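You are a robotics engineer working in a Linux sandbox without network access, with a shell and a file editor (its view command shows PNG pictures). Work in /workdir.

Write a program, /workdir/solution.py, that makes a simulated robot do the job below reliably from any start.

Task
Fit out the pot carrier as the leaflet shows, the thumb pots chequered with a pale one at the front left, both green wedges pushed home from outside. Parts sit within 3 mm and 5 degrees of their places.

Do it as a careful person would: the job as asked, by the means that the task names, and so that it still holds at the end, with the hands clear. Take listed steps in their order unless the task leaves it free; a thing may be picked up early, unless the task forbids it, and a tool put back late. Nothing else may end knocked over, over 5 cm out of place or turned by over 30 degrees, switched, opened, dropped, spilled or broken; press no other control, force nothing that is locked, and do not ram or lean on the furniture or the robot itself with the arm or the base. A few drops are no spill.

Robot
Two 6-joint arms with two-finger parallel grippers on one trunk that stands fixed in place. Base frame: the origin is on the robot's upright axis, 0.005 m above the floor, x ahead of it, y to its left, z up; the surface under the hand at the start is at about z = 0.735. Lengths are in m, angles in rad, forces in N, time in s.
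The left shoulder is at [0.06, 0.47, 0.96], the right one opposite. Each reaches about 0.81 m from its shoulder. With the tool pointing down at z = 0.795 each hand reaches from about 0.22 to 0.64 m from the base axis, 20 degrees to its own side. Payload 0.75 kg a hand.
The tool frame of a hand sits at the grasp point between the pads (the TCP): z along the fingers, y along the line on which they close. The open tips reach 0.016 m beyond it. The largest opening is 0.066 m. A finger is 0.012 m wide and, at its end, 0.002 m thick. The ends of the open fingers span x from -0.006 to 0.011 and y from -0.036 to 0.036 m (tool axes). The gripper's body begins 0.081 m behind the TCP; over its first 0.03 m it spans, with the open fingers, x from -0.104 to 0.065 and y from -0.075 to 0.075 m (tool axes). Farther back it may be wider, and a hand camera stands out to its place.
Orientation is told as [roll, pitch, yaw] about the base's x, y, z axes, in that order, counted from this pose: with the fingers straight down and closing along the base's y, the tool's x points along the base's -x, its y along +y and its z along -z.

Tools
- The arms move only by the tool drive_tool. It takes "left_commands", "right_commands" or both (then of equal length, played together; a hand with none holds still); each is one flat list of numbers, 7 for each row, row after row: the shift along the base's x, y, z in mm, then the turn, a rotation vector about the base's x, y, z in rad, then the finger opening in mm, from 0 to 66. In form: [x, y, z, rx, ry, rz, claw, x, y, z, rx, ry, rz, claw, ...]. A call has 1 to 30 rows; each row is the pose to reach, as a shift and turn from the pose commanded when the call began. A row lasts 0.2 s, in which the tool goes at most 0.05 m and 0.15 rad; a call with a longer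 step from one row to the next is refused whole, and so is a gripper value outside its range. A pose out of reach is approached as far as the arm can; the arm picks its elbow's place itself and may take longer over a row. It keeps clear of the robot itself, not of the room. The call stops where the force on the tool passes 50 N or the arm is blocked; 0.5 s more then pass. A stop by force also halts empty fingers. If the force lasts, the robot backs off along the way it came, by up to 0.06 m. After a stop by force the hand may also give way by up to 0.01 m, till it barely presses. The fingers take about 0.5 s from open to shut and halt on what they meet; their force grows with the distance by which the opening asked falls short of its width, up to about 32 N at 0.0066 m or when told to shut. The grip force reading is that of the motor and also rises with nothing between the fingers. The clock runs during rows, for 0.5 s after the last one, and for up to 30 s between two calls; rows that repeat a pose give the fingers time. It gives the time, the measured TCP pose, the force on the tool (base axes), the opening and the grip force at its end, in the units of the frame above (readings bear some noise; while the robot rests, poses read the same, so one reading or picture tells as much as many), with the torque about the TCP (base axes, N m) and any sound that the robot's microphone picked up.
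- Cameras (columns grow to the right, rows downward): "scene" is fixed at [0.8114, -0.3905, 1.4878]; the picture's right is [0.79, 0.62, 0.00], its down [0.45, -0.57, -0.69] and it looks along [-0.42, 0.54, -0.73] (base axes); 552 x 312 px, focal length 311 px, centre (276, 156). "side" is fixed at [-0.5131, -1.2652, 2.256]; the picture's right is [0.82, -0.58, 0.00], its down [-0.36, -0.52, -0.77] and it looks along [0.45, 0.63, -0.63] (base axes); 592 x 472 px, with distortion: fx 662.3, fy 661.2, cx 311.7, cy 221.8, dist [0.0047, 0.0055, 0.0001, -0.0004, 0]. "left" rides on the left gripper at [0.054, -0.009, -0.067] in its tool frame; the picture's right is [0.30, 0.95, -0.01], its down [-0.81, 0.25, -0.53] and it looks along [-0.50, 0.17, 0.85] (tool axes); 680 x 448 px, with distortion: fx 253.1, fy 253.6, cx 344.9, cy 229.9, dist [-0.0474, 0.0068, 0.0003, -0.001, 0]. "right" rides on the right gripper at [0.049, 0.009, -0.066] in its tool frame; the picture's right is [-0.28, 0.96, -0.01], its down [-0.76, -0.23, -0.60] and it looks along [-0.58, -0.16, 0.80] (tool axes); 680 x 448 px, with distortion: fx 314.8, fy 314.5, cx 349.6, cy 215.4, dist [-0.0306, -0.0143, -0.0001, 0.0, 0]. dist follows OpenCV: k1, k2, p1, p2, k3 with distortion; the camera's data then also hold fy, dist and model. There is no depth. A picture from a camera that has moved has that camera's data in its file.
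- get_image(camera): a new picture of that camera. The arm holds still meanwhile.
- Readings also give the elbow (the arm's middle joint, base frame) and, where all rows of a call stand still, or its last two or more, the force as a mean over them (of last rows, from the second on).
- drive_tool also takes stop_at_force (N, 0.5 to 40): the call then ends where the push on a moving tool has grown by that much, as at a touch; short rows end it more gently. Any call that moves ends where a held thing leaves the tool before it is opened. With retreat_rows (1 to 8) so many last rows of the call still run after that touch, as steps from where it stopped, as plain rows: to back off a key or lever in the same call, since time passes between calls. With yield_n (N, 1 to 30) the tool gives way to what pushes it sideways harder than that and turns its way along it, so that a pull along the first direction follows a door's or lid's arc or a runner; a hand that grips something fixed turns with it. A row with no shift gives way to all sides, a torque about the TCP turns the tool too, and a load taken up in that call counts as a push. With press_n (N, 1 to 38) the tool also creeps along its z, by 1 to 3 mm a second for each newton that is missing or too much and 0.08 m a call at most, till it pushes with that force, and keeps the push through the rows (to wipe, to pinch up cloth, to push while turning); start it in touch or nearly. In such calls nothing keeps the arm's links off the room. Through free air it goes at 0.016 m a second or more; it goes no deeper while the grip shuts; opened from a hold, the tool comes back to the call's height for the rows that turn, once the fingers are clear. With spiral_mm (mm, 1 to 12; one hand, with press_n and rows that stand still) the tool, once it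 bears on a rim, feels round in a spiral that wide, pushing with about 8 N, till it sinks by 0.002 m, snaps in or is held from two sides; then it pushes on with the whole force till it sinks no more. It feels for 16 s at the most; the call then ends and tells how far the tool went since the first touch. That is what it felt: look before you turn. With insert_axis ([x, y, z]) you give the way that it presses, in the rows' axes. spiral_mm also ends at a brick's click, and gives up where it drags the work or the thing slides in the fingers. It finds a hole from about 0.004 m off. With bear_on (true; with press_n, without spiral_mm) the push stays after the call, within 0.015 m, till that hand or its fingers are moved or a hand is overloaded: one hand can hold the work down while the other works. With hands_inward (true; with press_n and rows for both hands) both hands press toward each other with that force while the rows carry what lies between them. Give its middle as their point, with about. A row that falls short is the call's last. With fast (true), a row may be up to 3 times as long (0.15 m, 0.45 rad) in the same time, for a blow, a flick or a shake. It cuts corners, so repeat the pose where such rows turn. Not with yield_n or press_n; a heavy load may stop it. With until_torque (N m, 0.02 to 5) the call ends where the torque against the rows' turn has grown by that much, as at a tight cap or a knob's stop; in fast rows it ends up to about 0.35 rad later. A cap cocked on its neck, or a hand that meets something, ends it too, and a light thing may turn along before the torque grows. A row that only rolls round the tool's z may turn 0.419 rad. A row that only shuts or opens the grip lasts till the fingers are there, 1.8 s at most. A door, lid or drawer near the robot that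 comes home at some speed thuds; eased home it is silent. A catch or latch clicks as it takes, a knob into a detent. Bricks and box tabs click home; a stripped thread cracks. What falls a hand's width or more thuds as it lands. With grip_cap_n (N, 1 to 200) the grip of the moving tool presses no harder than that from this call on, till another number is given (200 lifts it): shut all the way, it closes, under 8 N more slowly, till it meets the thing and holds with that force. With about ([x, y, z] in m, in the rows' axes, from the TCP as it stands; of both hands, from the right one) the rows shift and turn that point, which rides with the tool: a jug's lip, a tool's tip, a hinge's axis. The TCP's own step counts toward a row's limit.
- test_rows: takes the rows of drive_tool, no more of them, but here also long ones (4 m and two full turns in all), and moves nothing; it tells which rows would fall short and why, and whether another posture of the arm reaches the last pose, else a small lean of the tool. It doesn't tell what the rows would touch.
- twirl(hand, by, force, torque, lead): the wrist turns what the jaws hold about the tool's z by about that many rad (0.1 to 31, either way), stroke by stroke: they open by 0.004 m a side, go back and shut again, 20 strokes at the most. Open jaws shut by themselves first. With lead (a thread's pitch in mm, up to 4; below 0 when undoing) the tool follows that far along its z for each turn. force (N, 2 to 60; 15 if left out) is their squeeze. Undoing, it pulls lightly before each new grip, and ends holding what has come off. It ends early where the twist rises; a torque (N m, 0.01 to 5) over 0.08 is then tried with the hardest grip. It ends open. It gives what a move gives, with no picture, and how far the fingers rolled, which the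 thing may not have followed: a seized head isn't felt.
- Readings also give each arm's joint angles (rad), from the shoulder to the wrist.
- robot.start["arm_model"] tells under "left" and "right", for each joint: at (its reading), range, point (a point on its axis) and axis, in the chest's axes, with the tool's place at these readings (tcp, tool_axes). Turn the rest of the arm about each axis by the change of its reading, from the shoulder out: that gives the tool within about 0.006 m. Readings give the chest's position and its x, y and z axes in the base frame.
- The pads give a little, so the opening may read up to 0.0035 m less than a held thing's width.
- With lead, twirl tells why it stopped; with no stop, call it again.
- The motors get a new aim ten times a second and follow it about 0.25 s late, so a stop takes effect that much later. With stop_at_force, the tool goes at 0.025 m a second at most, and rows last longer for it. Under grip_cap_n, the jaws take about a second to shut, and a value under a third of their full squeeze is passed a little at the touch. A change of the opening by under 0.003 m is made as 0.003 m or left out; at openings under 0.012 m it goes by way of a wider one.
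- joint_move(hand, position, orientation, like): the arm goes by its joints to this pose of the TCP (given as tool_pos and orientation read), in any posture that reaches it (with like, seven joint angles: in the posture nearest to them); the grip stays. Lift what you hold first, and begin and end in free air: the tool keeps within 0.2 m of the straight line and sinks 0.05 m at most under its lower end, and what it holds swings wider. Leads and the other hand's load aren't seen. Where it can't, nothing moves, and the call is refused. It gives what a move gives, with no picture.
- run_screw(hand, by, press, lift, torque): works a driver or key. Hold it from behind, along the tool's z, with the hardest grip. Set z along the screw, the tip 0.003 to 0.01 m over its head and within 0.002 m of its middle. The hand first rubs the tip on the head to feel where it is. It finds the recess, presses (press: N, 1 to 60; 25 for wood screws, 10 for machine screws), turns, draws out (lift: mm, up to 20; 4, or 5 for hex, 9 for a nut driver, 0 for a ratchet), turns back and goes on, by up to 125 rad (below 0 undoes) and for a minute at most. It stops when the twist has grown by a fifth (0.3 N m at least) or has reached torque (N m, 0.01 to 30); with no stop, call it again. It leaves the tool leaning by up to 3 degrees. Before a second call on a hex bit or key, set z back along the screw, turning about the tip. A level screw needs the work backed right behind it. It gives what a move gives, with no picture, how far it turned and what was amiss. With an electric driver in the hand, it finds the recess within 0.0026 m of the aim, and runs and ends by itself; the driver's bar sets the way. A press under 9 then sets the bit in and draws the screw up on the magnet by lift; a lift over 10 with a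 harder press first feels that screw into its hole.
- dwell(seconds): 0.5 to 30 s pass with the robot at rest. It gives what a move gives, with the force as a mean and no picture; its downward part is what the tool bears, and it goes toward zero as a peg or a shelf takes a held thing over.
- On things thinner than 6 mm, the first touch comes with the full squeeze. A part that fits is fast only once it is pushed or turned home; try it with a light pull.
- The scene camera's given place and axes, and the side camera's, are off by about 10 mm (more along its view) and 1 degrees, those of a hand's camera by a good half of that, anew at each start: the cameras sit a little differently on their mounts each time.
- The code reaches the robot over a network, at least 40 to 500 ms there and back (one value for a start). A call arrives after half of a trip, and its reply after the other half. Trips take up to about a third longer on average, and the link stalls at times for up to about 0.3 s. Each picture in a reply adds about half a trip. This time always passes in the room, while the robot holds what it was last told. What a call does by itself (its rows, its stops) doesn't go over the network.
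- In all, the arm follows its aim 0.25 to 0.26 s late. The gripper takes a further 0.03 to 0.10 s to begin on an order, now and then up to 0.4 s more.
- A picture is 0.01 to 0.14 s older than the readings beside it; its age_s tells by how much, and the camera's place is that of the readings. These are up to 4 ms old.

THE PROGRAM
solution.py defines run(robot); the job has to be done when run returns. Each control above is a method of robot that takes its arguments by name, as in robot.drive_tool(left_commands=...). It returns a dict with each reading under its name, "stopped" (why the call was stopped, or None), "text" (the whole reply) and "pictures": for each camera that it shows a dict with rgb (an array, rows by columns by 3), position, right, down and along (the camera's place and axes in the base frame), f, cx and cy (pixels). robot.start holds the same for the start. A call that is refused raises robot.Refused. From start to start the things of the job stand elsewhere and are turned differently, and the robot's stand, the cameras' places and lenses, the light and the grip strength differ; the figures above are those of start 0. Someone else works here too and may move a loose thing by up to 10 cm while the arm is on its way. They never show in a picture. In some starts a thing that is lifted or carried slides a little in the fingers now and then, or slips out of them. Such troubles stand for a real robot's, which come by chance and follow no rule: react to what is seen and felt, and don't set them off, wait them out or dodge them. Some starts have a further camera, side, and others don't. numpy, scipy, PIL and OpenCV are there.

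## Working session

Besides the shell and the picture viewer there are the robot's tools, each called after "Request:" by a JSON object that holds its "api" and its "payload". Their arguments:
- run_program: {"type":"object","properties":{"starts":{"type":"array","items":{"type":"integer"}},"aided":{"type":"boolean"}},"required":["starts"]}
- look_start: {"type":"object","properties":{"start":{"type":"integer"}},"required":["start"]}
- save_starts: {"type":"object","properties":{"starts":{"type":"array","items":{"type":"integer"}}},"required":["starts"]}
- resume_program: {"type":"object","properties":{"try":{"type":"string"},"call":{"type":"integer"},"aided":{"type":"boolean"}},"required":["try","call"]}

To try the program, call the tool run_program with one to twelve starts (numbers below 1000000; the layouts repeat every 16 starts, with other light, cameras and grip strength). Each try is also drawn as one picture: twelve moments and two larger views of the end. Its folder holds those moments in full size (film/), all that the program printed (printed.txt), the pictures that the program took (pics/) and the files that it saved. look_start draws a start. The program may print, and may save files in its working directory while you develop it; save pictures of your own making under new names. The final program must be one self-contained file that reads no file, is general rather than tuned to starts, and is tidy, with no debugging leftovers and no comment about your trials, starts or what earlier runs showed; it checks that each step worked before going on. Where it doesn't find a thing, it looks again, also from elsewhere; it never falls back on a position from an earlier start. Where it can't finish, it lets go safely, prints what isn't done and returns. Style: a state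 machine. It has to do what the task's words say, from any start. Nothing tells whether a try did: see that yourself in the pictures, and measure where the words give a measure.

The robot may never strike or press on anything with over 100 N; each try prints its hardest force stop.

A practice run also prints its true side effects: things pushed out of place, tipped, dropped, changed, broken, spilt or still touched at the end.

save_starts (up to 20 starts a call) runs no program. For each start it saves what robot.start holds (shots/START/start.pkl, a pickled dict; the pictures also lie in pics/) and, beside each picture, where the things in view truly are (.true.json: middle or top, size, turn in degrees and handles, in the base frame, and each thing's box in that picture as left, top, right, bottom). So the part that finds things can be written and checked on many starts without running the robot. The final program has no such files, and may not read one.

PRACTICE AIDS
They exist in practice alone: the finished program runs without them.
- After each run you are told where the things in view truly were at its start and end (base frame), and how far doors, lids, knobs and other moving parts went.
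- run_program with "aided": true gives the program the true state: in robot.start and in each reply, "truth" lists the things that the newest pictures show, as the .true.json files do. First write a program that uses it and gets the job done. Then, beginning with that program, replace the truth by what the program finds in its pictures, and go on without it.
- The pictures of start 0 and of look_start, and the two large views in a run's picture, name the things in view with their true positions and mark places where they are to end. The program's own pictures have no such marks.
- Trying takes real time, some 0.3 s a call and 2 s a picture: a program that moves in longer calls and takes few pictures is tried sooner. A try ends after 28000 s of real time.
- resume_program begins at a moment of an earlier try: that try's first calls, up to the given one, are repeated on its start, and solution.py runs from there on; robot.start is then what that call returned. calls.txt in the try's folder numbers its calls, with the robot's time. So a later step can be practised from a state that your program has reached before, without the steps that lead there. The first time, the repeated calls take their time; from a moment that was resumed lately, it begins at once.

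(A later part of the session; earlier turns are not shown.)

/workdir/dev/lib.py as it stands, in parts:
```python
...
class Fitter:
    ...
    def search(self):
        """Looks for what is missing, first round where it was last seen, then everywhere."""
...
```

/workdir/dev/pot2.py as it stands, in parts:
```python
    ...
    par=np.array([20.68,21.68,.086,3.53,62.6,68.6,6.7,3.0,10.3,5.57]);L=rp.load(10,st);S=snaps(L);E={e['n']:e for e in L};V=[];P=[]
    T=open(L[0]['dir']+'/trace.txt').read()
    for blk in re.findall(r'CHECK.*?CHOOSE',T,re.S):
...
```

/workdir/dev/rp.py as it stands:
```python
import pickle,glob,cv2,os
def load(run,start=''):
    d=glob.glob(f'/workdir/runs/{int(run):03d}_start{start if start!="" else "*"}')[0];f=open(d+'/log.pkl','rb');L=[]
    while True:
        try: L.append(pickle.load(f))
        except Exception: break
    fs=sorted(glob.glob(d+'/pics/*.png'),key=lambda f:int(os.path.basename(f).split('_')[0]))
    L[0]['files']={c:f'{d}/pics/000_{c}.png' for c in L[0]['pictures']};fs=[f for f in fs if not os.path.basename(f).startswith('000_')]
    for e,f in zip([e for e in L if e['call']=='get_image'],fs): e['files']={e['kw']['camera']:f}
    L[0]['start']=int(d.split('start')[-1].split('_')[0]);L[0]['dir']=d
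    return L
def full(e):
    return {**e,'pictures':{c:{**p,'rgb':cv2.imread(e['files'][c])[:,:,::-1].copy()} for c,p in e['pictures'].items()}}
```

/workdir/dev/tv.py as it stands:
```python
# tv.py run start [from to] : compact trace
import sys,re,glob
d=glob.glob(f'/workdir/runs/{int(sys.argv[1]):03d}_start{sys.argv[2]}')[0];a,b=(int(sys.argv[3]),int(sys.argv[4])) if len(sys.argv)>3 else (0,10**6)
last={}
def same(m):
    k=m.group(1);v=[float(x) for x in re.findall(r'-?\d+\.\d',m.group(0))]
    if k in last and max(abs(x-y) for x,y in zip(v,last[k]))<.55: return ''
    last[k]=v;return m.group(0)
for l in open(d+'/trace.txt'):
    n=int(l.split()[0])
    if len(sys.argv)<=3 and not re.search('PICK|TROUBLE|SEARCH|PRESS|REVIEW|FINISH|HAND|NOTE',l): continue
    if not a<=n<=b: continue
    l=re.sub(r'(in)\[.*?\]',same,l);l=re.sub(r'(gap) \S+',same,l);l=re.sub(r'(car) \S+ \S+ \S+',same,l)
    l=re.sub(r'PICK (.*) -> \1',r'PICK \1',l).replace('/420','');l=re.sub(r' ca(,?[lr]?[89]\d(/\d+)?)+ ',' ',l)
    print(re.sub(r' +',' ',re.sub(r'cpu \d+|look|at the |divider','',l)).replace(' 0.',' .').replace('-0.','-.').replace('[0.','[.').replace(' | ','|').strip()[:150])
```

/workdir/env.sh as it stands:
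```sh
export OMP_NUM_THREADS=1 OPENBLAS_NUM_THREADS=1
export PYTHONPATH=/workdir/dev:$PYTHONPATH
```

Request:
{"api": "run_program", "payload": {"starts": [32,34,35,39], "aided": true}}

```text
start 32: the program ran to its end; ended at 1444 s after 826 calls; force stops 0; side effects: none; picture: runs/012_start32/film.png
truly, at the start (base frame, m): pot carrier middle [0.472, 0.152, 0.812], turned -90.0 degrees; long divider middle [0.451, 0.384, 0.754], turned 1.0 degrees; black sign middle [0.284, 0.447, 0.766], turned -89.0 degrees; short divider middle [0.332, 0.482, 0.75], turned 118.0 degrees; short divider middle [0.634, 0.538, 0.75], turned -79.0 degrees; short divider middle [0.595, 0.262, 0.75], turned -81.0 degrees; pale thumb pot middle [0.291, -0.017, 0.769], turned -68.0 degrees; dark thumb pot middle [0.57, -0.071, 0.769], turned -164.0 degrees; dark thumb pot middle [0.403, -0.127, 0.769], turned -84.0 degrees; pale thumb pot middle [0.407, -0.048, 0.769], turned -67.0 degrees; pale thumb pot middle [0.475, -0.122, 0.769], turned -89.0 degrees; dark thumb pot middle [0.474, -0.028, 0.769], turned -89.0 degrees; dark thumb pot middle [0.61, -0.156, 0.769], turned -42.0 degrees; pale thumb pot middle [0.318, -0.135, 0.769], turned 77.0 degrees; carrier handle middle [0.359, 0.172, 0.741], turned -86.0 degrees; locking wedge middle [0.291, 0.239, 0.739], turned -98.0 degrees
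truly, at the end (base frame, m): pot carrier middle [0.471, 0.15, 0.812], turned -90.0 degrees; long divider middle [0.476, 0.15, 0.758], turned -90.0 degrees; black sign middle [0.407, 0.15, 0.77], turned -89.0 degrees; short divider middle [0.476, 0.21, 0.758], turned 0.0 degrees; short divider middle [0.476, 0.15, 0.758], turned 0.0 degrees; short divider middle [0.476, 0.089, 0.758], turned 0.0 degrees; pale thumb pot middle [0.506, 0.18, 0.776], turned -90.0 degrees; dark thumb pot middle [0.506, 0.119, 0.776], turned -90.0 degrees; dark thumb pot middle [0.506, 0.241, 0.776], turned 90.0 degrees; pale thumb pot middle [0.446, 0.119, 0.776], turned -90.0 degrees; pale thumb pot middle [0.506, 0.058, 0.776], turned -90.0 degrees; dark thumb pot middle [0.444, 0.18, 0.776], turned -90.0 degrees; dark thumb pot middle [0.446, 0.059, 0.776], turned -90.0 degrees; pale thumb pot middle [0.444, 0.241, 0.776], turned -90.0 degrees; carrier handle middle [0.475, 0.149, 0.863], turned -90.0 degrees; locking wedge middle [0.476, 0.018, 0.873], turned 89.0 degrees
enter: the sign won't go in
enter: the sign won't go in
enter: the sign won't go in
grip: the pot has moved
approach: the pot is no longer where it was
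The pot carrier is fitted out.
calls 826 wall 1542 robot 1405 cpu 123

start 34: the program ran to its end; ended at 952 s after 584 calls; force stops 0; side effects: none; picture: runs/012_start34/film.png
truly, at the start (base frame, m): pot carrier middle [0.471, 0.221, 0.825], turned -118.0 degrees; long divider middle [0.45, 0.425, 0.767], turned -7.0 degrees; black sign middle [0.294, 0.512, 0.78], turned -97.0 degrees; short divider middle [0.393, 0.476, 0.766], turned 176.0 degrees; short divider middle [0.615, 0.488, 0.763], turned -145.0 degrees; short divider middle [0.381, 0.587, 0.763], turned 114.0 degrees; pale thumb pot middle [0.554, -0.124, 0.782], turned -104.0 degrees; dark thumb pot middle [0.244, -0.094, 0.782], turned -140.0 degrees; dark thumb pot middle [0.347, -0.032, 0.782], turned -96.0 degrees; pale thumb pot middle [0.327, -0.11, 0.782], turned 168.0 degrees; pale thumb pot middle [0.409, -0.037, 0.782], turned -98.0 degrees; dark thumb pot middle [0.351, 0.036, 0.782], turned -110.0 degrees; dark thumb pot middle [0.246, 0.006, 0.782], turned -74.0 degrees; pale thumb pot middle [0.517, 0.051, 0.782], turned -83.0 degrees; carrier handle middle [0.325, 0.226, 0.754], turned -99.0 degrees; locking wedge middle [0.267, 0.285, 0.753], turned -94.0 degrees
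truly, at the end (base frame, m): pot carrier middle [0.438, 0.255, 0.825], turned -130.0 degrees; long divider middle [0.441, 0.252, 0.771], turned 50.0 degrees; black sign middle [0.389, 0.296, 0.784], turned -131.0 degrees; short divider middle [0.48, 0.298, 0.771], turned 139.0 degrees; short divider middle [0.441, 0.253, 0.771], turned 139.0 degrees; short divider middle [0.401, 0.205, 0.771], turned -41.0 degrees; pale thumb pot middle [0.398, 0.249, 0.79], turned 50.0 degrees; dark thumb pot middle [0.358, 0.203, 0.79], turned -130.0 degrees; dark thumb pot middle [0.525, 0.301, 0.79], turned 50.0 degrees; pale thumb pot middle [0.53, 0.139, 0.767], turned -75.0 degrees; pale thumb pot middle [0.484, 0.256, 0.79], turned -130.0 degrees; dark thumb pot middle [0.443, 0.209, 0.79], turned -130.0 degrees; dark thumb pot middle [0.438, 0.295, 0.79], turned 50.0 degrees; pale thumb pot middle [0.477, 0.341, 0.79], turned 49.0 degrees; carrier handle middle [0.3, 0.233, 0.754], turned -106.0 degrees; locking wedge middle [0.267, 0.285, 0.753], turned -94.0 degrees
enter: the short divider can't be seen against the carrier
enter: the pot can't be seen against the carrier
carry: the pot can't be seen against the carrier
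approach: the pot is no longer where it was
approach: the pot is no longer where it was
approach: the pot is no longer where it was
There is no way left to fit the pale pot 4 at the back.
skip pale pot 4 at the back
Traceback (most recent call last):
  File "solution.py", line 2643, in run
    try: _run(REC)
         ~~~~^^^^^
  File "solution.py", line 2553, in run
    Fitter(robot).run()
    ~~~~~~~~~~~~~~~~~^^
  File "solution.py", line 2109, in run
    state = getattr(self, state.value)()
  File "solution.py", line 2564, in g
    r = f(self, *a, **k)
  File "solution.py", line 2536, in review
    self.eyes.inspect(hand, self.carrier, 2, [seat.part for seat in seats])
    ~~~~~~~~~~~~~~~~~^^^^^^^^^^^^^^^^^^^^^^^^^^^^^^^^^^^^^^^^^^^^^^^^^^^^^^
  File "solution.py", line 2066, in inspect
    picture = self.look(hand, part, *also, wide=True)
  File "solution.py", line 2564, in g
    r = f(self, *a, **k)
  File "solution.py", line 1970, in look
    bases = [body.parent for body in focus if body.parent in scene.bodies]
                                              ^^^^^^^^^^^
AttributeError: 'NoneType' object has no attribute 'parent'

calls 584 wall 1005 robot 884 cpu 106

start 35: the program ran to its end; ended at 1011 s after 669 calls; force stops 0; side effects: none; picture: runs/012_start35/film.png
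truly, at the start (base frame, m): pot carrier middle [0.5, 0.206, 0.815], turned 77.0 degrees; long divider middle [0.456, 0.4, 0.756], turned -7.0 degrees; black sign middle [0.3, 0.487, 0.769], turned -97.0 degrees; short divider middle [0.461, 0.445, 0.756], turned -7.0 degrees; short divider middle [0.532, 0.526, 0.752], turned -95.0 degrees; short divider middle [0.348, 0.59, 0.752], turned 60.0 degrees; pale thumb pot middle [0.278, -0.003, 0.771], turned -102.0 degrees; dark thumb pot middle [0.242, -0.129, 0.771], turned -70.0 degrees; dark thumb pot middle [0.354, -0.117, 0.771], turned 132.0 degrees; pale thumb pot middle [0.52, -0.094, 0.771], turned -116.0 degrees; pale thumb pot middle [0.416, 0.02, 0.771], turned -85.0 degrees; dark thumb pot middle [0.438, -0.108, 0.771], turned -112.0 degrees; dark thumb pot middle [0.354, -0.018, 0.771], turned -102.0 degrees; pale thumb pot middle [0.515, -0.178, 0.771], turned -109.0 degrees; carrier handle middle [0.356, 0.206, 0.743], turned -107.0 degrees; locking wedge middle [0.289, 0.331, 0.741], turned -84.0 degrees
truly, at the end (base frame, m): pot carrier middle [0.497, 0.206, 0.815], turned 77.0 degrees; long divider middle [0.492, 0.207, 0.76], turned -103.0 degrees; black sign middle [0.56, 0.192, 0.773], turned 78.0 degrees; short divider middle [0.478, 0.147, 0.76], turned 167.0 degrees; short divider middle [0.491, 0.207, 0.76], turned 167.0 degrees; short divider middle [0.506, 0.267, 0.76], turned 167.0 degrees; pale thumb pot middle [0.5, 0.112, 0.779], turned -103.0 degrees; dark thumb pot middle [0.515, 0.171, 0.779], turned -103.0 degrees; dark thumb pot middle [0.469, 0.245, 0.779], turned -103.0 degrees; pale thumb pot middle [0.483, 0.306, 0.779], turned 77.0 degrees; pale thumb pot middle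 [0.454, 0.185, 0.779], turned -103.0 degrees; dark thumb pot middle [0.544, 0.291, 0.779], turned 77.0 degrees; dark thumb pot middle [0.44, 0.124, 0.779], turned -103.0 degrees; pale thumb pot middle [0.527, 0.231, 0.779], turned 77.0 degrees; carrier handle middle [0.491, 0.207, 0.867], turned -103.0 degrees; locking wedge middle [0.461, 0.077, 0.878], turned 75.0 degrees
The pot carrier is fitted out.
calls 669 wall 1098 robot 980 cpu 103

start 39: the program ran to its end; ended at 1561 s after 881 calls; force stops 0; side effects: none; picture: runs/012_start39/film.png
truly, at the start (base frame, m): pot carrier middle [0.48, 0.163, 0.818], turned -91.0 degrees; long divider middle [0.49, 0.371, 0.764], turned -4.0 degrees; black sign middle [0.33, 0.449, 0.775], turned -94.0 degrees; short divider middle [0.411, 0.469, 0.76], turned 93.0 degrees; short divider middle [0.357, 0.508, 0.76], turned -72.0 degrees; short divider middle [0.61, 0.336, 0.76], turned 15.0 degrees; pale thumb pot middle [0.526, -0.174, 0.777], turned -100.0 degrees; dark thumb pot middle [0.376, -0.027, 0.777], turned -72.0 degrees; dark thumb pot middle [0.308, -0.04, 0.777], turned -89.0 degrees; pale thumb pot middle [0.451, -0.021, 0.777], turned -5.0 degrees; pale thumb pot middle [0.448, -0.133, 0.777], turned -120.0 degrees; dark thumb pot middle [0.513, -0.003, 0.777], turned -82.0 degrees; dark thumb pot middle [0.313, -0.106, 0.777], turned 127.0 degrees; pale thumb pot middle [0.548, -0.08, 0.777], turned -118.0 degrees; carrier handle middle [0.381, 0.173, 0.751], turned -93.0 degrees; locking wedge middle [0.323, 0.165, 0.75], turned -93.0 degrees
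truly, at the end (base frame, m): pot carrier middle [0.478, 0.198, 0.818], turned -98.0 degrees; long divider middle [0.482, 0.197, 0.767], turned -98.0 degrees; black sign middle [0.418, 0.206, 0.779], turned -98.0 degrees; short divider middle [0.49, 0.254, 0.767], turned 172.0 degrees; short divider middle [0.474, 0.141, 0.767], turned 172.0 degrees; short divider middle [0.482, 0.197, 0.767], turned -8.0 degrees; pale thumb pot middle [0.451, 0.172, 0.785], turned -100.0 degrees; dark thumb pot middle [0.507, 0.164, 0.785], turned -99.0 degrees; dark thumb pot middle [0.459, 0.231, 0.785], turned 81.0 degrees; pale thumb pot middle [0.467, 0.287, 0.785], turned 81.0 degrees; pale thumb pot middle [0.515, 0.221, 0.785], turned -99.0 degrees; dark thumb pot middle [0.442, 0.115, 0.785], turned -99.0 degrees; dark thumb pot middle [0.525, 0.279, 0.785], turned -100.0 degrees; pale thumb pot middle [0.499, 0.105, 0.785], turned -99.0 degrees; carrier handle middle [0.381, 0.173, 0.751], turned -93.0 degrees; locking wedge middle [0.499, 0.323, 0.877], turned -98.0 degrees
There is no way left to fit the handle.
skip handle
skip left wedge
skip right wedge
Traceback (most recent call last):
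  File "solution.py", line 2643, in run
    try: _run(REC)
         ~~~~^^^^^
  File "solution.py", line 2553, in run
    Fitter(robot).run()
    ~~~~~~~~~~~~~~~~~^^
  File "solution.py", line 2109, in run
    state = getattr(self, state.value)()
  File "solution.py", line 2564, in g
    r = f(self, *a, **k)
  File "solution.py", line 2536, in review
    self.eyes.inspect(hand, self.carrier, 2, [seat.part for seat in seats])
    ~~~~~~~~~~~~~~~~~^^^^^^^^^^^^^^^^^^^^^^^^^^^^^^^^^^^^^^^^^^^^^^^^^^^^^^
  File "solution.py", line 2066, in inspect
    picture = self.look(hand, part, *also, wide=True)
  File "solution.py", line 2564, in g
    r = f(self, *a, **k)
  File "solution.py", line 1970, in look
    bases = [body.parent for body in focus if body.parent in scene.bodies]
                                              ^^^^^^^^^^^
AttributeError: 'NoneType' object has no attribute 'parent'

calls 881 wall 1735 robot 1550 cpu 172
```

View /workdir/runs/012_start35/film.png

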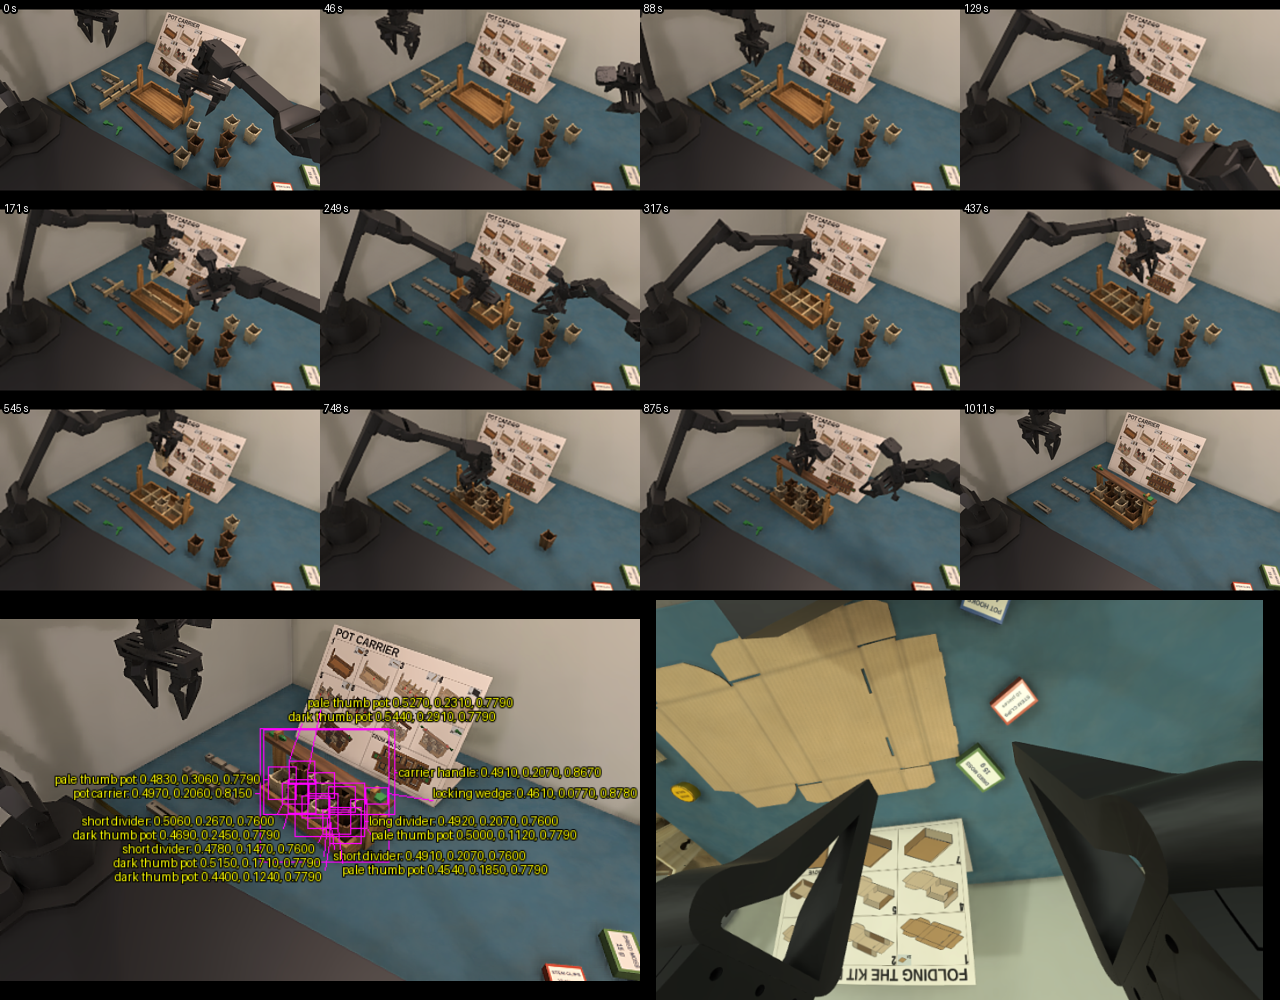

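```bash
cd /workdir && . env.sh && for s in 32 34 39; do echo == $s; python3 dev/tv.py 12 $s; done; ls runs/012_start35 | head -30
```

```text
== 32
22 PICK long left at [.45 .387 .738] x -20 tilt 0 slack 0 open 34
61 PICK middle short left at [.633 .542 .735] x -25 tilt 10 slack 0 open 34
105 PICK left short left at [.33 .485 .735] x -25 tilt 20 slack 0 open 34
143 PICK right short left at [.596 .266 .735] x 25 tilt 30 slack 0 open 34
182 PICK sign left at [.283 .449 .739] x 0 tilt 20 slack 0 open 30
234 TROUBLE the sign won't go in
276 TROUBLE the sign won't go in
281 NOTE aside
305 PICK sign left at [.284 .449 .739] x 0 tilt 20 slack 0 open 30
354 TROUBLE the sign won't go in
383 PICK pale pot 1 front left at [ .292 -.016 .735] x 0 tilt 20 slack 0 open 66
389 TROUBLE the pot has moved
390 PICK pale pot 1 front left at [ .293 -.016 .735] x 0 tilt 20 slack 0 open 66
396 TROUBLE the pot is no longer where it was
397 SEARCH
406 PICK pale pot 1 front left at [ .321 -.134 .735] x 0 tilt 40 slack 0 open 59
431 PICK pale pot 2 back left at [ .346 -.044 .735] x 0 tilt 10 slack 0 open 66
453 PICK pale pot 3 front left at [ .41 -.045 .735] x 0 tilt 30 slack -10 open 66
482 PICK pale pot 4 back -> table right at [ .478 -.12 .735] x 0 tilt 0 slack 0 open 66
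507 PICK pale pot 4 back left at [ .321 -.061 .735] x 0 tilt 20 slack 0 open 66
531 PICK dark pot 1 back left at [ .406 -.125 .735] x 0 tilt 30 slack 10 open 66
558 PICK dark pot 2 front -> table right at [ .476 -.025 .735] x 0 tilt 20 slack 0 open 66
583 PICK dark pot 2 front left at [ .3 -.02 .734] x 0 tilt 0 slack 0 open 66
605 PICK dark pot 3 back -> table right at [ .573 -.068 .735] x 0 tilt 30 slack 0 open 66
629 PICK dark pot 3 back left at [ .319 -.062 .735] x 0 tilt 10 slack 0 open 66
655 PICK dark pot 4 front -> table right at [ .613 -.152 .735] x 0 tilt 20 slack 0 open 66
682 PICK dark pot 4 front left at [ .361 -.079 .736] x 0 tilt 30 slack 0 open 66
706 REVIEW
711 PICK handle left at [.36 .173 .735] x 39 tilt 0 slack 0 open 51
748 PICK left wedge left at [.303 .06 .735] x -16 tilt 10 slack 0 open 45
783 PICK right wedge left at [.291 .241 .735] x -16 tilt 30 slack 0 open 45
820 REVIEW
825 FINISH
== 34
22 PICK long left at [.45 .424 .75 ] x 20 tilt 0 slack 0 open 34
62 PICK middle short left at [.616 .486 .746] x -26 tilt 0 slack 0 open 34
111 PICK left short left at [.393 .475 .75 ] x -26 tilt 20 slack 0 open 34
156 PICK right short left at [.38 .586 .747] x -26 tilt 20 slack 0 open 34
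193 TROUBLE the short can't be seen against the carrier
198 NOTE aside
210 PICK right short left at [.6 .459 .747] x 26 tilt 20 slack 0 open 34
252 PICK sign left at [.293 .51 .751] x 0 tilt 0 slack 0 open 30
287 NOTE closer sign [.6 .8 -1.7|-.1 .1 .7]
294 PICK pale pot 1 front left at [.516 .048 .747] x 0 tilt 30 slack 0 open 66
317 PICK pale pot 2 back left at [ .408 -.039 .747] x 0 tilt 20 slack 0 open 66
343 PICK pale pot 3 front left at [ .325 -.112 .747] x 0 tilt 30 slack 0 open 66
362 TROUBLE the pot can't be seen against the carrier
369 TROUBLE the pot can't be seen against the carrier
372 NOTE aside
384 PICK pale pot 3 front left at [.539 .141 .746] x 0 tilt 20 slack 0 open 66
391 TROUBLE the pot is no longer where it was
392 SEARCH
400 PICK pale pot 3 front left at [.662 .122 .747] x 0 tilt 30 slack 0 open 66
407 TROUBLE the pot is no longer where it was
408 SEARCH
416 PICK pale pot 3 front -> table right at [ .553 -.127 .747] x 0 tilt 20 slack 0 open 66
440 PICK pale pot 3 front left at [ .439 -.02 .748] x 0 tilt 30 slack 0 open 66
470 PICK pale pot 4 back left at [.665 .124 .747] x 0 tilt 30 slack 0 open 66
477 TROUBLE the pot is no longer where it was
478 SEARCH
487 NOTE skip pale pot 4 back
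487 PICK dark pot 1 back left at [ .346 -.034 .747] x 0 tilt 20 slack 0 open 66
508 PICK dark pot 2 front left at [.245 .004 .747] x 0 tilt 0 slack 0 open 66
531 PICK dark pot 3 back left at [.35 .034 .747] x 0 tilt 0 slack 0 open 66
559 PICK dark pot 4 front left at [ .243 -.096 .747] x 0 tilt 20 slack 0 open 66
581 REVIEW
== 39
22 PICK long left at [.496 .37 .75 ] x 19 tilt 0 slack 7 open 33
57 PICK middle short left at [.615 .334 .746] x -24 tilt 0 slack 0 open 33
93 PICK left short left at [.416 .468 .746] x -24 tilt 20 slack 0 open 33
127 PICK right short left at [.362 .506 .746] x -24 tilt 30 slack 0 open 25
166 NOTE closer right short [-.6 -.6 -2.0|-.1 -.5 -.3]
172 PICK sign left at [.335 .448 .749] x 0 tilt 20 slack 0 open 30
217 PICK pale pot 1 front left at [ .455 -.022 .745] x 0 tilt 30 slack 0 open 65
244 PICK pale pot 2 back -> table right at [ .452 -.136 .745] x 0 tilt 20 slack 0 open 64
268 PICK pale pot 2 back left at [.3 .08 .746] x 0 tilt 0 slack 0 open 65
291 PICK pale pot 3 front -> table right at [ .53 -.177 .745] x 0 tilt 20 slack 0 open 65
318 PICK pale pot 3 front left at [.3 .082 .746] x 0 tilt 10 slack 0 open 65
344 PICK pale pot 4 back -> table right at [ .552 -.083 .745] x 0 tilt 20 slack 0 open 65
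368 PICK pale pot 4 back left at [.301 .082 .746] x 0 tilt 20 slack 0 open 65
394 PICK dark pot 1 back left at [ .316 -.108 .745] x 0 tilt 20 slack 0 open 65
419 PICK dark pot 2 front left at [ .312 -.041 .745] x 0 tilt 0 slack 0 open 64
446 PICK dark pot 3 back left at [ .38 -.029 .745] x 0 tilt 10 slack 0 open 65
468 PICK dark pot 4 front -> table right at [ .517 -.005 .745] x 0 tilt 40 slack 0 open 65
495 PICK dark pot 4 front left at [ .38 -.08 .744] x 0 tilt 30 slack 0 open 64
522 REVIEW
527 PICK handle -> table left at [.484 .16 .745] x -124 tilt 0 slack 0 open 45
543 REVIEW
547 NOTE skip handle
547 PICK left wedge left at [.327 .163 .745] x -15 tilt 0 slack 0 open 44
598 NOTE closer left wedge [-1.5 -.0 .9|1.1 -7.5 -1.2]
603 PICK left wedge left at [.506 .307 .872] x -15 tilt 0 slack 0 open 44
625 NOTE closer left wedge [-1.7 .1 2.2|1.6 -7.7 .6]
630 PICK left wedge left at [.506 .306 .873] x -15 tilt 10 slack 0 open 44
648 NOTE closer left wedge [-1.3 -.4 .8|-.1 -10.2 .1]
653 PICK left wedge left at [.505 .306 .873] x -15 tilt 10 slack 0 open 44
671 NOTE closer left wedge [-1.7 -.0 1.4|-2.1 -8.9 -.1]
676 PICK left wedge left at [.504 .306 .873] x -15 tilt 10 slack 0 open 44
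694 NOTE closer left wedge [-.9 -.2 -.6|-2.3 -7.5 -.8]
699 PICK left wedge left at [.502 .306 .872] x -15 tilt 10 slack 0 open 44
717 NOTE closer left wedge [-1.0 -.9 -1.3|.3 -.9 -1.1]
722 NOTE skip left wedge
722 PICK right wedge left at [.334 .035 .745] x -15 tilt 20 slack 0 open 36
756 NOTE closer right wedge [-1.6 .7 .2|1.0 -9.6 .6]
761 PICK right wedge right at [.465 .061 .873] x -15 tilt 30 slack 0 open 44
782 NOTE closer right wedge [-1.2 -.7 .5|-.7 -10.4 -.6]
787 PICK right wedge right at [.466 .062 .872] x -15 tilt 30 slack 0 open 44
805 NOTE closer right wedge [-1.3 -.6 .6|-.6 -10.0 -.9]
810 PICK right wedge right at [.467 .066 .873] x -15 tilt 30 slack 0 open 44
825 NOTE closer right wedge [-1.0 -.6 .7|-.8 -11.1 -.4]
830 PICK right wedge right at [.468 .067 .873] x -15 tilt 30 slack 0 open 44
850 NOTE closer right wedge [-.9 .1 1.8|1.2 -5.5 -3.6]
855 PICK right wedge right at [.467 .066 .871] x -15 tilt 30 slack 0 open 44
873 NOTE closer right wedge [-1.3 -.5 .4|-.2 -10.2 -.6]
878 NOTE skip right wedge
878 REVIEW
calls.txt
film
film.png
log.pkl
pics
printed.txt
scene0022.pkl
scene0062.pkl
scene0103.pkl
scene0141.pkl
scene0182.pkl
scene0249.pkl
scene0277.pkl
scene0302.pkl
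scene0326.pkl
scene0352.pkl
scene0381.pkl
scene0404.pkl
scene0430.pkl
scene0458.pkl
scene0483.pkl
scene0509.pkl
scene0539.pkl
scene0548.pkl
scene0580.pkl
scene0628.pkl
scene0663.pkl
scene0668.pkl
snaps.pkl
solution.py
```

```bash
cd /workdir && . env.sh && python3 dev/tv.py 12 32 182 383 | cut -c1-130
```

```text
182 l shl88,r99/96 [-.5 .5 -.1|.0 .0 -.1] car 477.0 153.9 -89.3
182 CHOOSE
182 PICK sign left at [.283 .449 .739] x 0 tilt 20 slack 0 open 30
186 l tool[50.1 3.9 -131.4|-1.7 -.5 -.8]
187 GRIP
188 l st87/172 tool[10.7 -1.6 -30.2|.3 -.5 .4]
190 l st87/209 tool[-.4 -1.8 -3.0|.0 -.7 .1]
192 l st93/211 tool[.1 -2.0 .2|.4 .1 .1]
194 l st94/210 tool[-.4 -1.7 -.3|.4 -.2 .0]
195 LIFT
197 l [298.8 122.3 34.9|.4 -.4 2.3] in[.8 .0 .3|.0 .0 -.0] gap 2.7
197 CARRY
199 l [-1.5 -1.0 159.9|-1.1 -1.5 1.4]
204 l sir99/114 [-.4 -.2 43.3|-.2 1.6 -.1] in[.1 .1 2.1|-.2 -1.3 .1]
204 ENTER
207 l sir100/119 [1.4 -.2 35.6|.1 -.1 -.4]
210 l sir96/121 [1.8 .5 31.3|.3 -.3 -.1]
213 l sir99/132 [-1.3 -.3 31.0|.1 .4 -.0]
216 l sir99/132 [-1.5 -.2 30.9|.1 .2 -.3]
219 l sir99/124 [-.4 .2 30.9|.1 .2 -.6]
222 l sir100/125 [-1.2 1.0 30.8|.1 .2 .7]
225 l sir100/123 [-.0 .7 31.0|.1 .3 -.1]
228 l sir97/121 [1.9 .9 31.0|.2 -.2 -.7]
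231 l sir97/132 [-1.1 -1.4 31.0|-.2 .3 .6]
234 l sir99/123 [-.6 .9 30.9|.3 .3 -.0]
234 TROUBLE the sign won't go in
234 RECOVER
239 l [-1.5 2.3 170.1|1.0 -.3 .8]
239 CARRY
241 l [-1.2 -.4 174.1|.2 .2 -.2]
246 l sir96/106 [.8 1.1 50.4|-.0 .6 -.4]
246 ENTER
249 l sir99/113 [.2 -.2 36.4|-.0 .2 -.4]
252 l sir96/116 [-.3 -1.4 30.9|-.2 .2 -.1] in[-.1 .5 2.1|-.1 -1.5 .7]
255 l sir100/116 [-.3 -.5 30.5|.0 -.2 .1]
258 l sir99/118 [-1.8 .1 31.0|.1 .2 -.2]
261 l sir99/116 [-.3 .2 31.1|.0 -.1 -.6]
264 l sir99/117 [-.4 .7 30.9|.3 .2 .1]
267 l sir97/116 [.4 -.1 30.8|-.1 .3 .9]
270 l sir89/115 [.6 .6 30.8|.2 .3 .1]
273 l sir98/116 [.1 -.2 30.9|.1 -.0 -.6]
276 l sir96/115 [1.0 -.3 30.8|.3 .1 -.1]
276 TROUBLE the sign won't go in
276 RECOVER
281 l [-1.6 1.7 171.5|.3 .2 .1]
281 CARRY
281 NOTE aside
283 l [-.7 -3.5 183.2|-.3 .5 -.2]
288 l stl96/71,r36/68 sir97/88 [.3 2.8 33.4|.1 .7 -.5]
288 ENTER
291 l stl99/85,r21/53 sir92/86 [-1.6 -.1 16.1|.1 .4 .1]
294 l stl100/88,r15/53 sir97/60 [-.8 -.1 6.6|.2 .1 -.3]
294 FEED
297 l stl100/91,r15/54 sir97/55 [-.7 -1.2 1.3|-.1 -.0 -.5]
300 l stl100/92,r16/54 sir96/55 [-.7 -1.4 1.4|-.0 -.0 -.6]
300 RELEASE
303 CHECK
305 l stl94/134,r18/54 sir99/67 [-.6 -1.3 1.2|-.1 -.0 -.7]
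305 CHOOSE
305 PICK sign left at [.284 .449 .739] x 0 tilt 20 slack 0 open 30
310 l tool[45.8 2.1 -127.3|-.2 .0 -.0]
311 GRIP
312 l st90/172 tool[10.1 -1.6 -31.4|-.1 -.3 .1]
314 l st88/161 tool[-.4 -.5 -1.8|.0 -.4 .6]
315 LIFT
317 l [298.8 122.5 35.7|.3 -.1 -.2] in[-.0 -.0 1.0|-.0 .3 -.0]
317 CARRY
319 l [-.0 -1.3 162.3|-.8 -1.0 1.5]
324 l sir99/110 [.8 .3 45.9|-.2 -.3 -.1]
324 ENTER
327 l sir100/115 [.7 -1.5 34.7|.2 .1 -.0] in[.4 .1 .3|-.3 -.0 .1]
330 l sir96/117 [1.4 -.5 30.7|-.1 -.2 -.0]
333 l sir100/119 [-.5 1.7 31.1|.3 -.0 -.4]
336 l sir96/118 [-1.3 -.8 30.9|-.2 .5 .0]
339 l sir100/118 [-.6 .4 30.8|.0 .0 .3]
342 l sir98/117 [.6 .1 30.7|.1 -.0 -.2]
345 l sir96/118 [.5 .8 30.7|.2 -.1 -.1]
348 l sir97/118 [-.5 -.0 30.9|-.2 .2 .1]
351 l sir98/118 [.3 -1.5 30.8|.1 .4 .1]
354 l sir99/121 [-1.0 1.5 31.0|.2 -.0 -.8]
354 TROUBLE the sign won't go in
354 RECOVER
359 l [-3.0 3.0 169.9|.8 -.1 .1]
359 CARRY
361 l [-1.5 1.2 172.4|.4 -.2 -.0]
366 l sir99/105 [.3 .5 54.0|-.2 .8 -.6]
366 ENTER
369 l sir98/116 [-.8 -1.4 35.2|.1 .2 -.1]
372 l sir94/108 [.3 -.6 27.1|.0 .4 .2]
372 FEED
375 l sir89/103 [-.4 -.4 13.6|.1 .3 .2]
378 l sir95/84 [.7 -.1 -.1|-.1 -.0 .1]
378 RELEASE
381 CHECK
383 l sir98/102 [.9 -.6 -.7|-.5 -.1 .2]
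383 CHOOSE
383 PICK pale pot 1 front left at [ .292 -.016 .735] x 0 tilt 20 slack 0 open 66
```

```bash
cd /workdir && . env.sh && cat src/b_parts.py | sed -n 1,135p && python3 dev/ov.py 12 32 272,273,371,372 3 2 sign
```

```text
# ---------------------------------------------------------------- drawings of the parts (mm)

PITCH = 62.0
FLOOR = 7.8
RIM = 39.3
POST_IN, POST_OUT = 129.5, 139.3
SHOULDER_TOP, TENON_TOP = 124.8, 156.5
HANDLE_THICK = 11.8
DIVIDER_HIGH, NOTCH = 29.5, 14.3
POT_RIM, POT_HIGH, POT_WALL = 61.35, 67.6, 3.73
WEDGE_NECK = -5.8
SIGN_SLOT = -70.25
STAND_HIGH, STAND_FLOOR, SIGN_HIGH = 15.7, 4.0, 55.8


def carrier_solid():
    """x runs along the carrier, and the sign's holder is on the front, at -y."""
    quarter = [
        box(0, POST_IN, 62.1, 67.4, FLOOR, RIM),
        box(124.1, POST_IN, 0, 62.1, FLOOR, RIM),
        box(4.75, PITCH - 4.75, 58.2, 62.1, FLOOR, RIM),
        box(PITCH + 4.75, 124.1, 58.2, 62.1, FLOOR, RIM),
        box(120.2, 124.1, 4.75, 58.2, FLOOR, RIM),
        box(POST_IN, POST_OUT, 4.7, 10, 136.4, 147.3),
    ]
    end = [
        box(POST_IN, POST_OUT, -15.8, 15.8, 0, SHOULDER_TOP),
        box(POST_IN, POST_OUT, -10, 10, SHOULDER_TOP, 136.4),
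        box(POST_IN, POST_OUT, -10, 10, 147.3, 154.4) + layer(131.4, 137.4, -8, 8, TENON_TOP),
        box(30.9, 39, -73.1, -67.4, 0, RIM),
        box(25.1, 39, -76.9, -73.1, 0, RIM),
    ]
    bottom = box(-POST_IN, POST_IN, -67.4, 67.4, 0, FLOOR)
    return Solid([bottom] + mirrored(mirrored(quarter, 1) + end, 0))


def long_divider_solid():
    teeth = [box(4.75, PITCH - 4.75, -3.9, 3.9, NOTCH, DIVIDER_HIGH),
             box(PITCH + 4.75, 123.2, -3.9, 3.9, NOTCH, DIVIDER_HIGH)]
    return Solid([box(-123.2, 123.2, -3.9, 3.9, 0, NOTCH)] + mirrored(teeth, 0), 0.7)


def short_divider_solid():
    feet = mirrored([box(4.75, 61.2, -3.9, 3.9, 0, 15.3)], 0)
    return Solid([box(-61.2, 61.2, -3.9, 3.9, 15.3, DIVIDER_HIGH)] + feet, 0.7)


def pot_solid():
    """A tapered square tube with horns and feet; its keyholes look along x."""
    def half(z):
        return 15.7 + 0.083 * z, 16.32 + 0.083 * z

    def end_wall(z, corner=None):
        a, b = half(z)
        return layer(a - POT_WALL, a, -b if corner is None else b - corner, b, z)

    def side_wall(z, corner=None):
        a, b = np.subtract(half(z), (POT_WALL, 0))
        return layer(-a if corner is None else a + POT_WALL - corner, a, b - POT_WALL, b, z)

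    corner = [end_wall(POT_RIM, 6.2) + end_wall(POT_HIGH, 2.67), end_wall(0, 3) + end_wall(5, 7.4),
              side_wall(POT_RIM, 10.65) + side_wall(POT_HIGH, 6.8),
              side_wall(0, 4.7) + side_wall(5, 7.3)]
    return Solid(mirrored([end_wall(5) + end_wall(POT_RIM)], 0)
                 + mirrored([side_wall(5) + side_wall(POT_RIM)], 1)
                 + mirrored(mirrored(corner, 0), 1))


def handle_solid():
    end = [box(140.4, 167.6, -16.9, 16.9, 0, HANDLE_THICK)]
    end += mirrored([box(128.4, 140.4, 10.75, 16.9, 0, HANDLE_THICK)], 1)
    return Solid([box(-128.4, 128.4, -16.9, 16.9, 0, HANDLE_THICK)] + mirrored(end, 0))


def wedge_solid():
    """The point is at +x."""
    point = list(itertools.product((21.3,), (-2.1, 2.1), (1.8, 7.0)))
    return Solid([box(-21.3, WEDGE_NECK, -9.8, 9.8, 0, 8.8),
                  box(WEDGE_NECK, 15.3, -3.95, 3.95, 0, 8.8) + point], 0.6)


STAND = box(-47.5, 47.5, -12, 12, 0, STAND_HIGH)
SIGN = np.array(box(-30, 30, -1.95, 1.95, 0, SIGN_HIGH))
SOLIDS = {
    "carrier": carrier_solid(),
    "long divider": long_divider_solid(),
    "short divider": short_divider_solid(),
    "sign": Solid([SIGN], 0.7, outline_only=True),
    "stand": Solid([STAND], outline_only=True),
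    "sign in stand": Solid([STAND, SIGN + UP * STAND_FLOOR], outline_only=True),
    "pot": pot_solid(),
    "handle": handle_solid(),
    "wedge": wedge_solid(),
}


# ---------------------------------------------------------------- drawings of the hand (mm)

TIP, TIP_MIDDLE = 16.1, 4.0
FINGER_END = layer(-0.9, 9.4, 0, 0.5, TIP) + layer(-15.4, 22.9, 4.0, 10, -26)
KNUCKLE = layer(-16, 23, 4, 18, -26)
FINGER = [layer(-1.2, 9.4, 0, 2.5, TIP) + KNUCKLE,
          KNUCKLE + layer(-25, 31, 8, 26, -48) + layer(-25, 31, 11, 26, -80)]
FINGERS = {side: Solid([np.array(piece) * (1, side, 1) for piece in FINGER], 4) for side in (1, -1)}
PALM = Solid([box(-35, 30, -75, 75, -102, -79), box(-40, 30, -32, 32, -225, -102),
              box(-106, -40, -24, 24, -150, -95), box(30, 68, -30, 30, -90, -58)], 12)
LINK = Solid([box(-40, 40, -50, 50, -40, 330)], 20)
TRUNK = Solid([box(-200, 165, -570, 570, -260, -140)] + mirrored(
    [box(-45, 165, 365, 575, -140, -90) + layer(20, 100, 410, 530, 40)], 1), 20)


def finger_ends(gap):
    return Solid(mirrored([np.array(FINGER_END) + (0, gap / MM / 2, 0)], 1))


def finger_shapes(tool, gap):
    return [Shape(solid, shifted(tool, tool[:3, 1] * side * gap / 2))
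            for side, solid in FINGERS.items()]


# ---------------------------------------------------------------- arm kinematics

DOWN = np.diag([-1.0, 1.0, -1.0])
UPPER_ARM, UPPER_BEND = np.hypot(0.3, 0.06), np.arctan2(0.06, 0.3)
FOREARM, WRIST_TO_TOOL, FULL_STRETCH = 0.3, 0.1997, 0.601
JOINT_MARGINS = np.array([0.08, 0.02, 0.08, 0.08, 0.08, 0.08])


def read_pose(reply, hand):
    turn = Rotation.from_euler("xyz", reply[hand + "_orientation"]).as_matrix()
    return pose(reply[hand + "_tool_pos"], turn @ DOWN)
```

View /workdir/v/a.png

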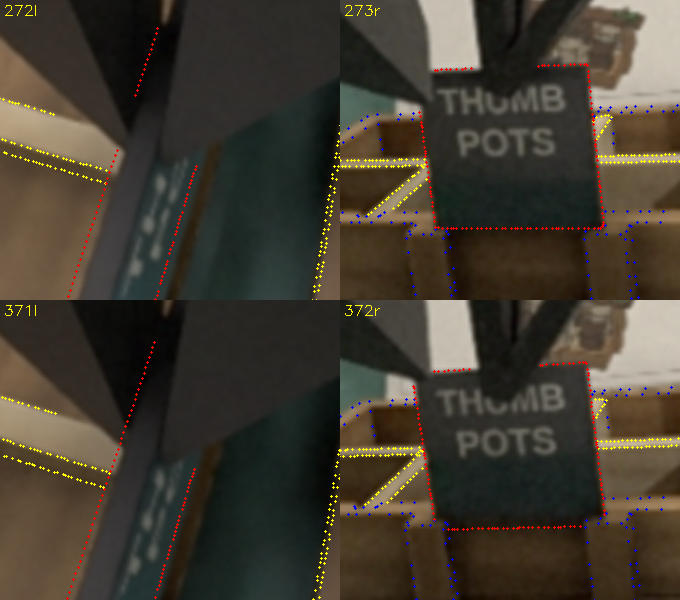

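```bash
cd /workdir && . env.sh && cat > dev/ent.py <<'E'
# ent.py kindword runs... : entry attempts and in-seat estimates
import sys,re,glob,numpy as np
np.set_printoptions(precision=2,suppress=True)
word=sys.argv[1];A=[];B=[]
for r in sys.argv[2:]:
  for d in sorted(glob.glob(f'/workdir/runs/{int(r):03d}_start*')):
    seat='';st='';out=[];k=0
    try: L=open(d+'/trace.txt').read().splitlines()
    except: continue
    for i,l in enumerate(L):
        w=l.split()
        if w[1]=='PICK': seat=l.split('->')[1].split(' at [')[0]
        if 'NOTE aside' in l: seat='aside'
        if w[1].isupper() and w[1] not in('NOTE','TROUBLE'): st=w[1];k=0
        m=re.search(r' \[(\S+) (\S+) (\S+) \| (\S+) (\S+) (\S+)\]',l)
        if w[1]=='look' and m and word in seat:
            v=[float(x) for x in m.groups()];k+=1
            if st=='ENTER' and k>1:
                ok=i+1<len(L) and L[i+1].split()[1] in('FEED','RELEASE');A.append(v+[ok]);out.append('%s%.1f,%.1f,%.1f'%('+' if ok else 'x',v[0],v[1],v[5]))
            if st=='FEED': B.append(v)
            if st=='CHECK' and k==1: out.append('=%.1f,%.1f,%.1f |'%tuple(v[:3]))
    if out: print(d.split('runs/')[1],' '.join(out).replace('0.','.')[:260])
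A=np.array(A);B=np.array(B)
if len(A): print('tries',len(A),'ok',A[:,6].sum(),'ok mean',A[A[:,6]>0,:6].mean(0),'sd',A[A[:,6]>0,:6].std(0))
if len(B): print('feed',len(B),B.mean(0),B.std(0))
E
for k in sign 'short div' 'long div' handle; do echo $k; python3 dev/ent.py "$k" 10 12; done
```

```text
sign
010_start16 =-.6,-1.1,6.9 | =-.3,-1.3,6.6 | =-.6,-.4,6.9 |
010_start18 =.5,2.4,38.1 |
010_start27 =-.7,-1.4,39.0 |
010_start29 =.5,.6,6.7 | =-.7,.3,6.8 | =.7,-.3,37.8 |
010_start31 =-.6,.4,6.7 | =.3,.8,36.8 |
012_start32 x1.8,.5,-.1 x-1.3,-.3,-.0 x-1.5,-.2,-.3 x-.4,.2,-.6 x-1.2,1.0,.7 x-.0,.7,-.1 x1.9,.9,-.7 x-1.1,-1.4,.6 x-.6,.9,-.0 x-.3,-1.4,-.1 x-.3,-.5,.1 x-1.8,.1,-.2 x-.3,.2,-.6 x-.4,.7,.1 x.4,-.1,.9 x.6,.6,.1 x.1,-.2,-.6 x1.0,-.3,-.1 x1.4,-.5,-.0 x-.5,1.7,-.4 x-1.3,-.8,.
012_start34 +.3,1.2,.4 =.6,.8,-1.7 |
012_start35 x.2,.7,.2 x-1.4,-1.5,.1 x.9,.9,-.1 x1.0,.1,-.7 x-7.4,.6,.7 x-.7,.6,.2 x.1,-1.2,-.7 x.8,-1.5,.2 +.7,.6,.1 =-.3,.6,-2.0 |
012_start39 x.0,.2,.1 x-.2,.3,.0 x.4,1.0,-.1 +.7,-.2,-.4 =.6,-.5,-.8 |
tries 42 ok 4.0 ok mean [ 0.5   0.25 25.27 -0.07  0.15  0.08] sd [0.2  0.7  1.29 0.19 0.3  0.29]
feed 8 [ 0.33 -0.01  4.17  0.03  0.07 -0.1 ] [0.39 0.28 5.1  0.12 0.27 0.32]
short div
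010_start16 =-.1,.5,-.0 | =.3,-.3,-.2 | =-.8,.6,-.2 |
010_start18 =.0,-.5,-.1 | =.6,-.3,-.5 | =-.9,-.7,-2.4 | =-.2,-.8,-2.0 |
010_start27 =-.7,.5,.0 | =.4,-.3,-.5 | =.7,.5,-.5 |
010_start29 =.2,.0,.1 | =.3,-.5,-.5 | =.5,.7,-2.2 |
010_start31 =-.0,-.4,-.2 | =-2.5,-.6,-.8 | =.3,.5,-.4 |
012_start32 x1.5,-.6,-.3 x2.5,-1.8,.9 +.4,-.2,-.3 =-.8,.7,-.3 | +-.8,.0,-.3 =-.3,-.5,-.4 | +.5,-.4,-.2 =-.5,.5,-.1 |
012_start34 x.7,1.3,-.5 x-1.0,-.4,.1 x-.7,.3,.2 +.1,-.3,-.1 =.3,-.5,-.2 | x.2,.5,.2 x-1.4,.7,.2 +.1,-.5,-.3 =-.3,.6,-.1 | x13.3,-1.8,1.3 x1.7,-1.7,.2 x2.5,-.9,-1.1 x-5.9,11.7,4.4 x-1.9,5.2,.3 x.8,.8,.1 +-.2,.6,.2 =-.0,-.3,-.1 |
012_start35 x2.4,-.1,.2 +-.7,-.4,.1 =-.2,-.3,-.1 | +-.7,.5,-.2 =-.0,.0,.1 | +.1,.0,-.1 =.3,.4,-.0 |
012_start39 +.6,.2,.2 =-.5,-.3,.0 | +.0,-.2,.1 =-.2,.1,-.3 | +-.3,.4,-.0 =-.6,-.6,-2.0 |
tries 26 ok 12.0 ok mean [-0.07 -0.03 25.45 -0.03  0.08 -0.08] sd [0.45 0.36 1.19 0.16 0.62 0.18]
feed 27 [ 0.02  0.01  5.59 -0.01  0.06 -0.02] [0.49 0.41 5.2  0.14 0.27 0.15]
long div
010_start16 =-.5,-.6,-.2 |
010_start18 =-.5,-.1,-.0 |
010_start27 =-.2,.1,-.1 |
010_start29 =.7,.4,-.1 |
010_start31 =.5,.5,-.0 |
012_start32 x3.2,.3,.2 +-.3,-.7,-.1 =.3,-.6,-.1 |
012_start34 x-1.7,-.1,.3 x-.5,2.6,.8 +.0,-.7,.0 =.4,.1,.1 |
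012_start35 +.1,.2,.2 =-.4,-.4,.0 |
012_start39 +-.0,.6,-.1 =.6,.8,-.0 |
tries 7 ok 4.0 ok mean [-0.05 -0.15 25.55 -0.05 -0.15  0.  ] sd [0.15 0.57 0.81 0.22 0.38 0.12]
feed 10 [ 0.14  0.1   4.62  0.08 -0.06  0.02] [0.4  0.4  5.42 0.12 0.18 0.12]
handle
010_start16 =.5,.4,.5 |
010_start18 =.7,-.5,.2 |
010_start27 =1.0,.5,.3 |
012_start32 +-.1,.5,-.1 =-.5,.7,.3 |
012_start35 +-.3,.5,-.0 =-.4,-.1,.3 |
tries 2 ok 2.0 ok mean [-0.2   0.5  25.55 -0.1   0.2  -0.05] sd [0.1  0.   0.75 0.   0.1  0.05]
feed 5 [-0.56  0.52  4.1  -0.12  0.14  0.  ] [0.17 0.31 4.75 0.12 0.08 0.  ]
```

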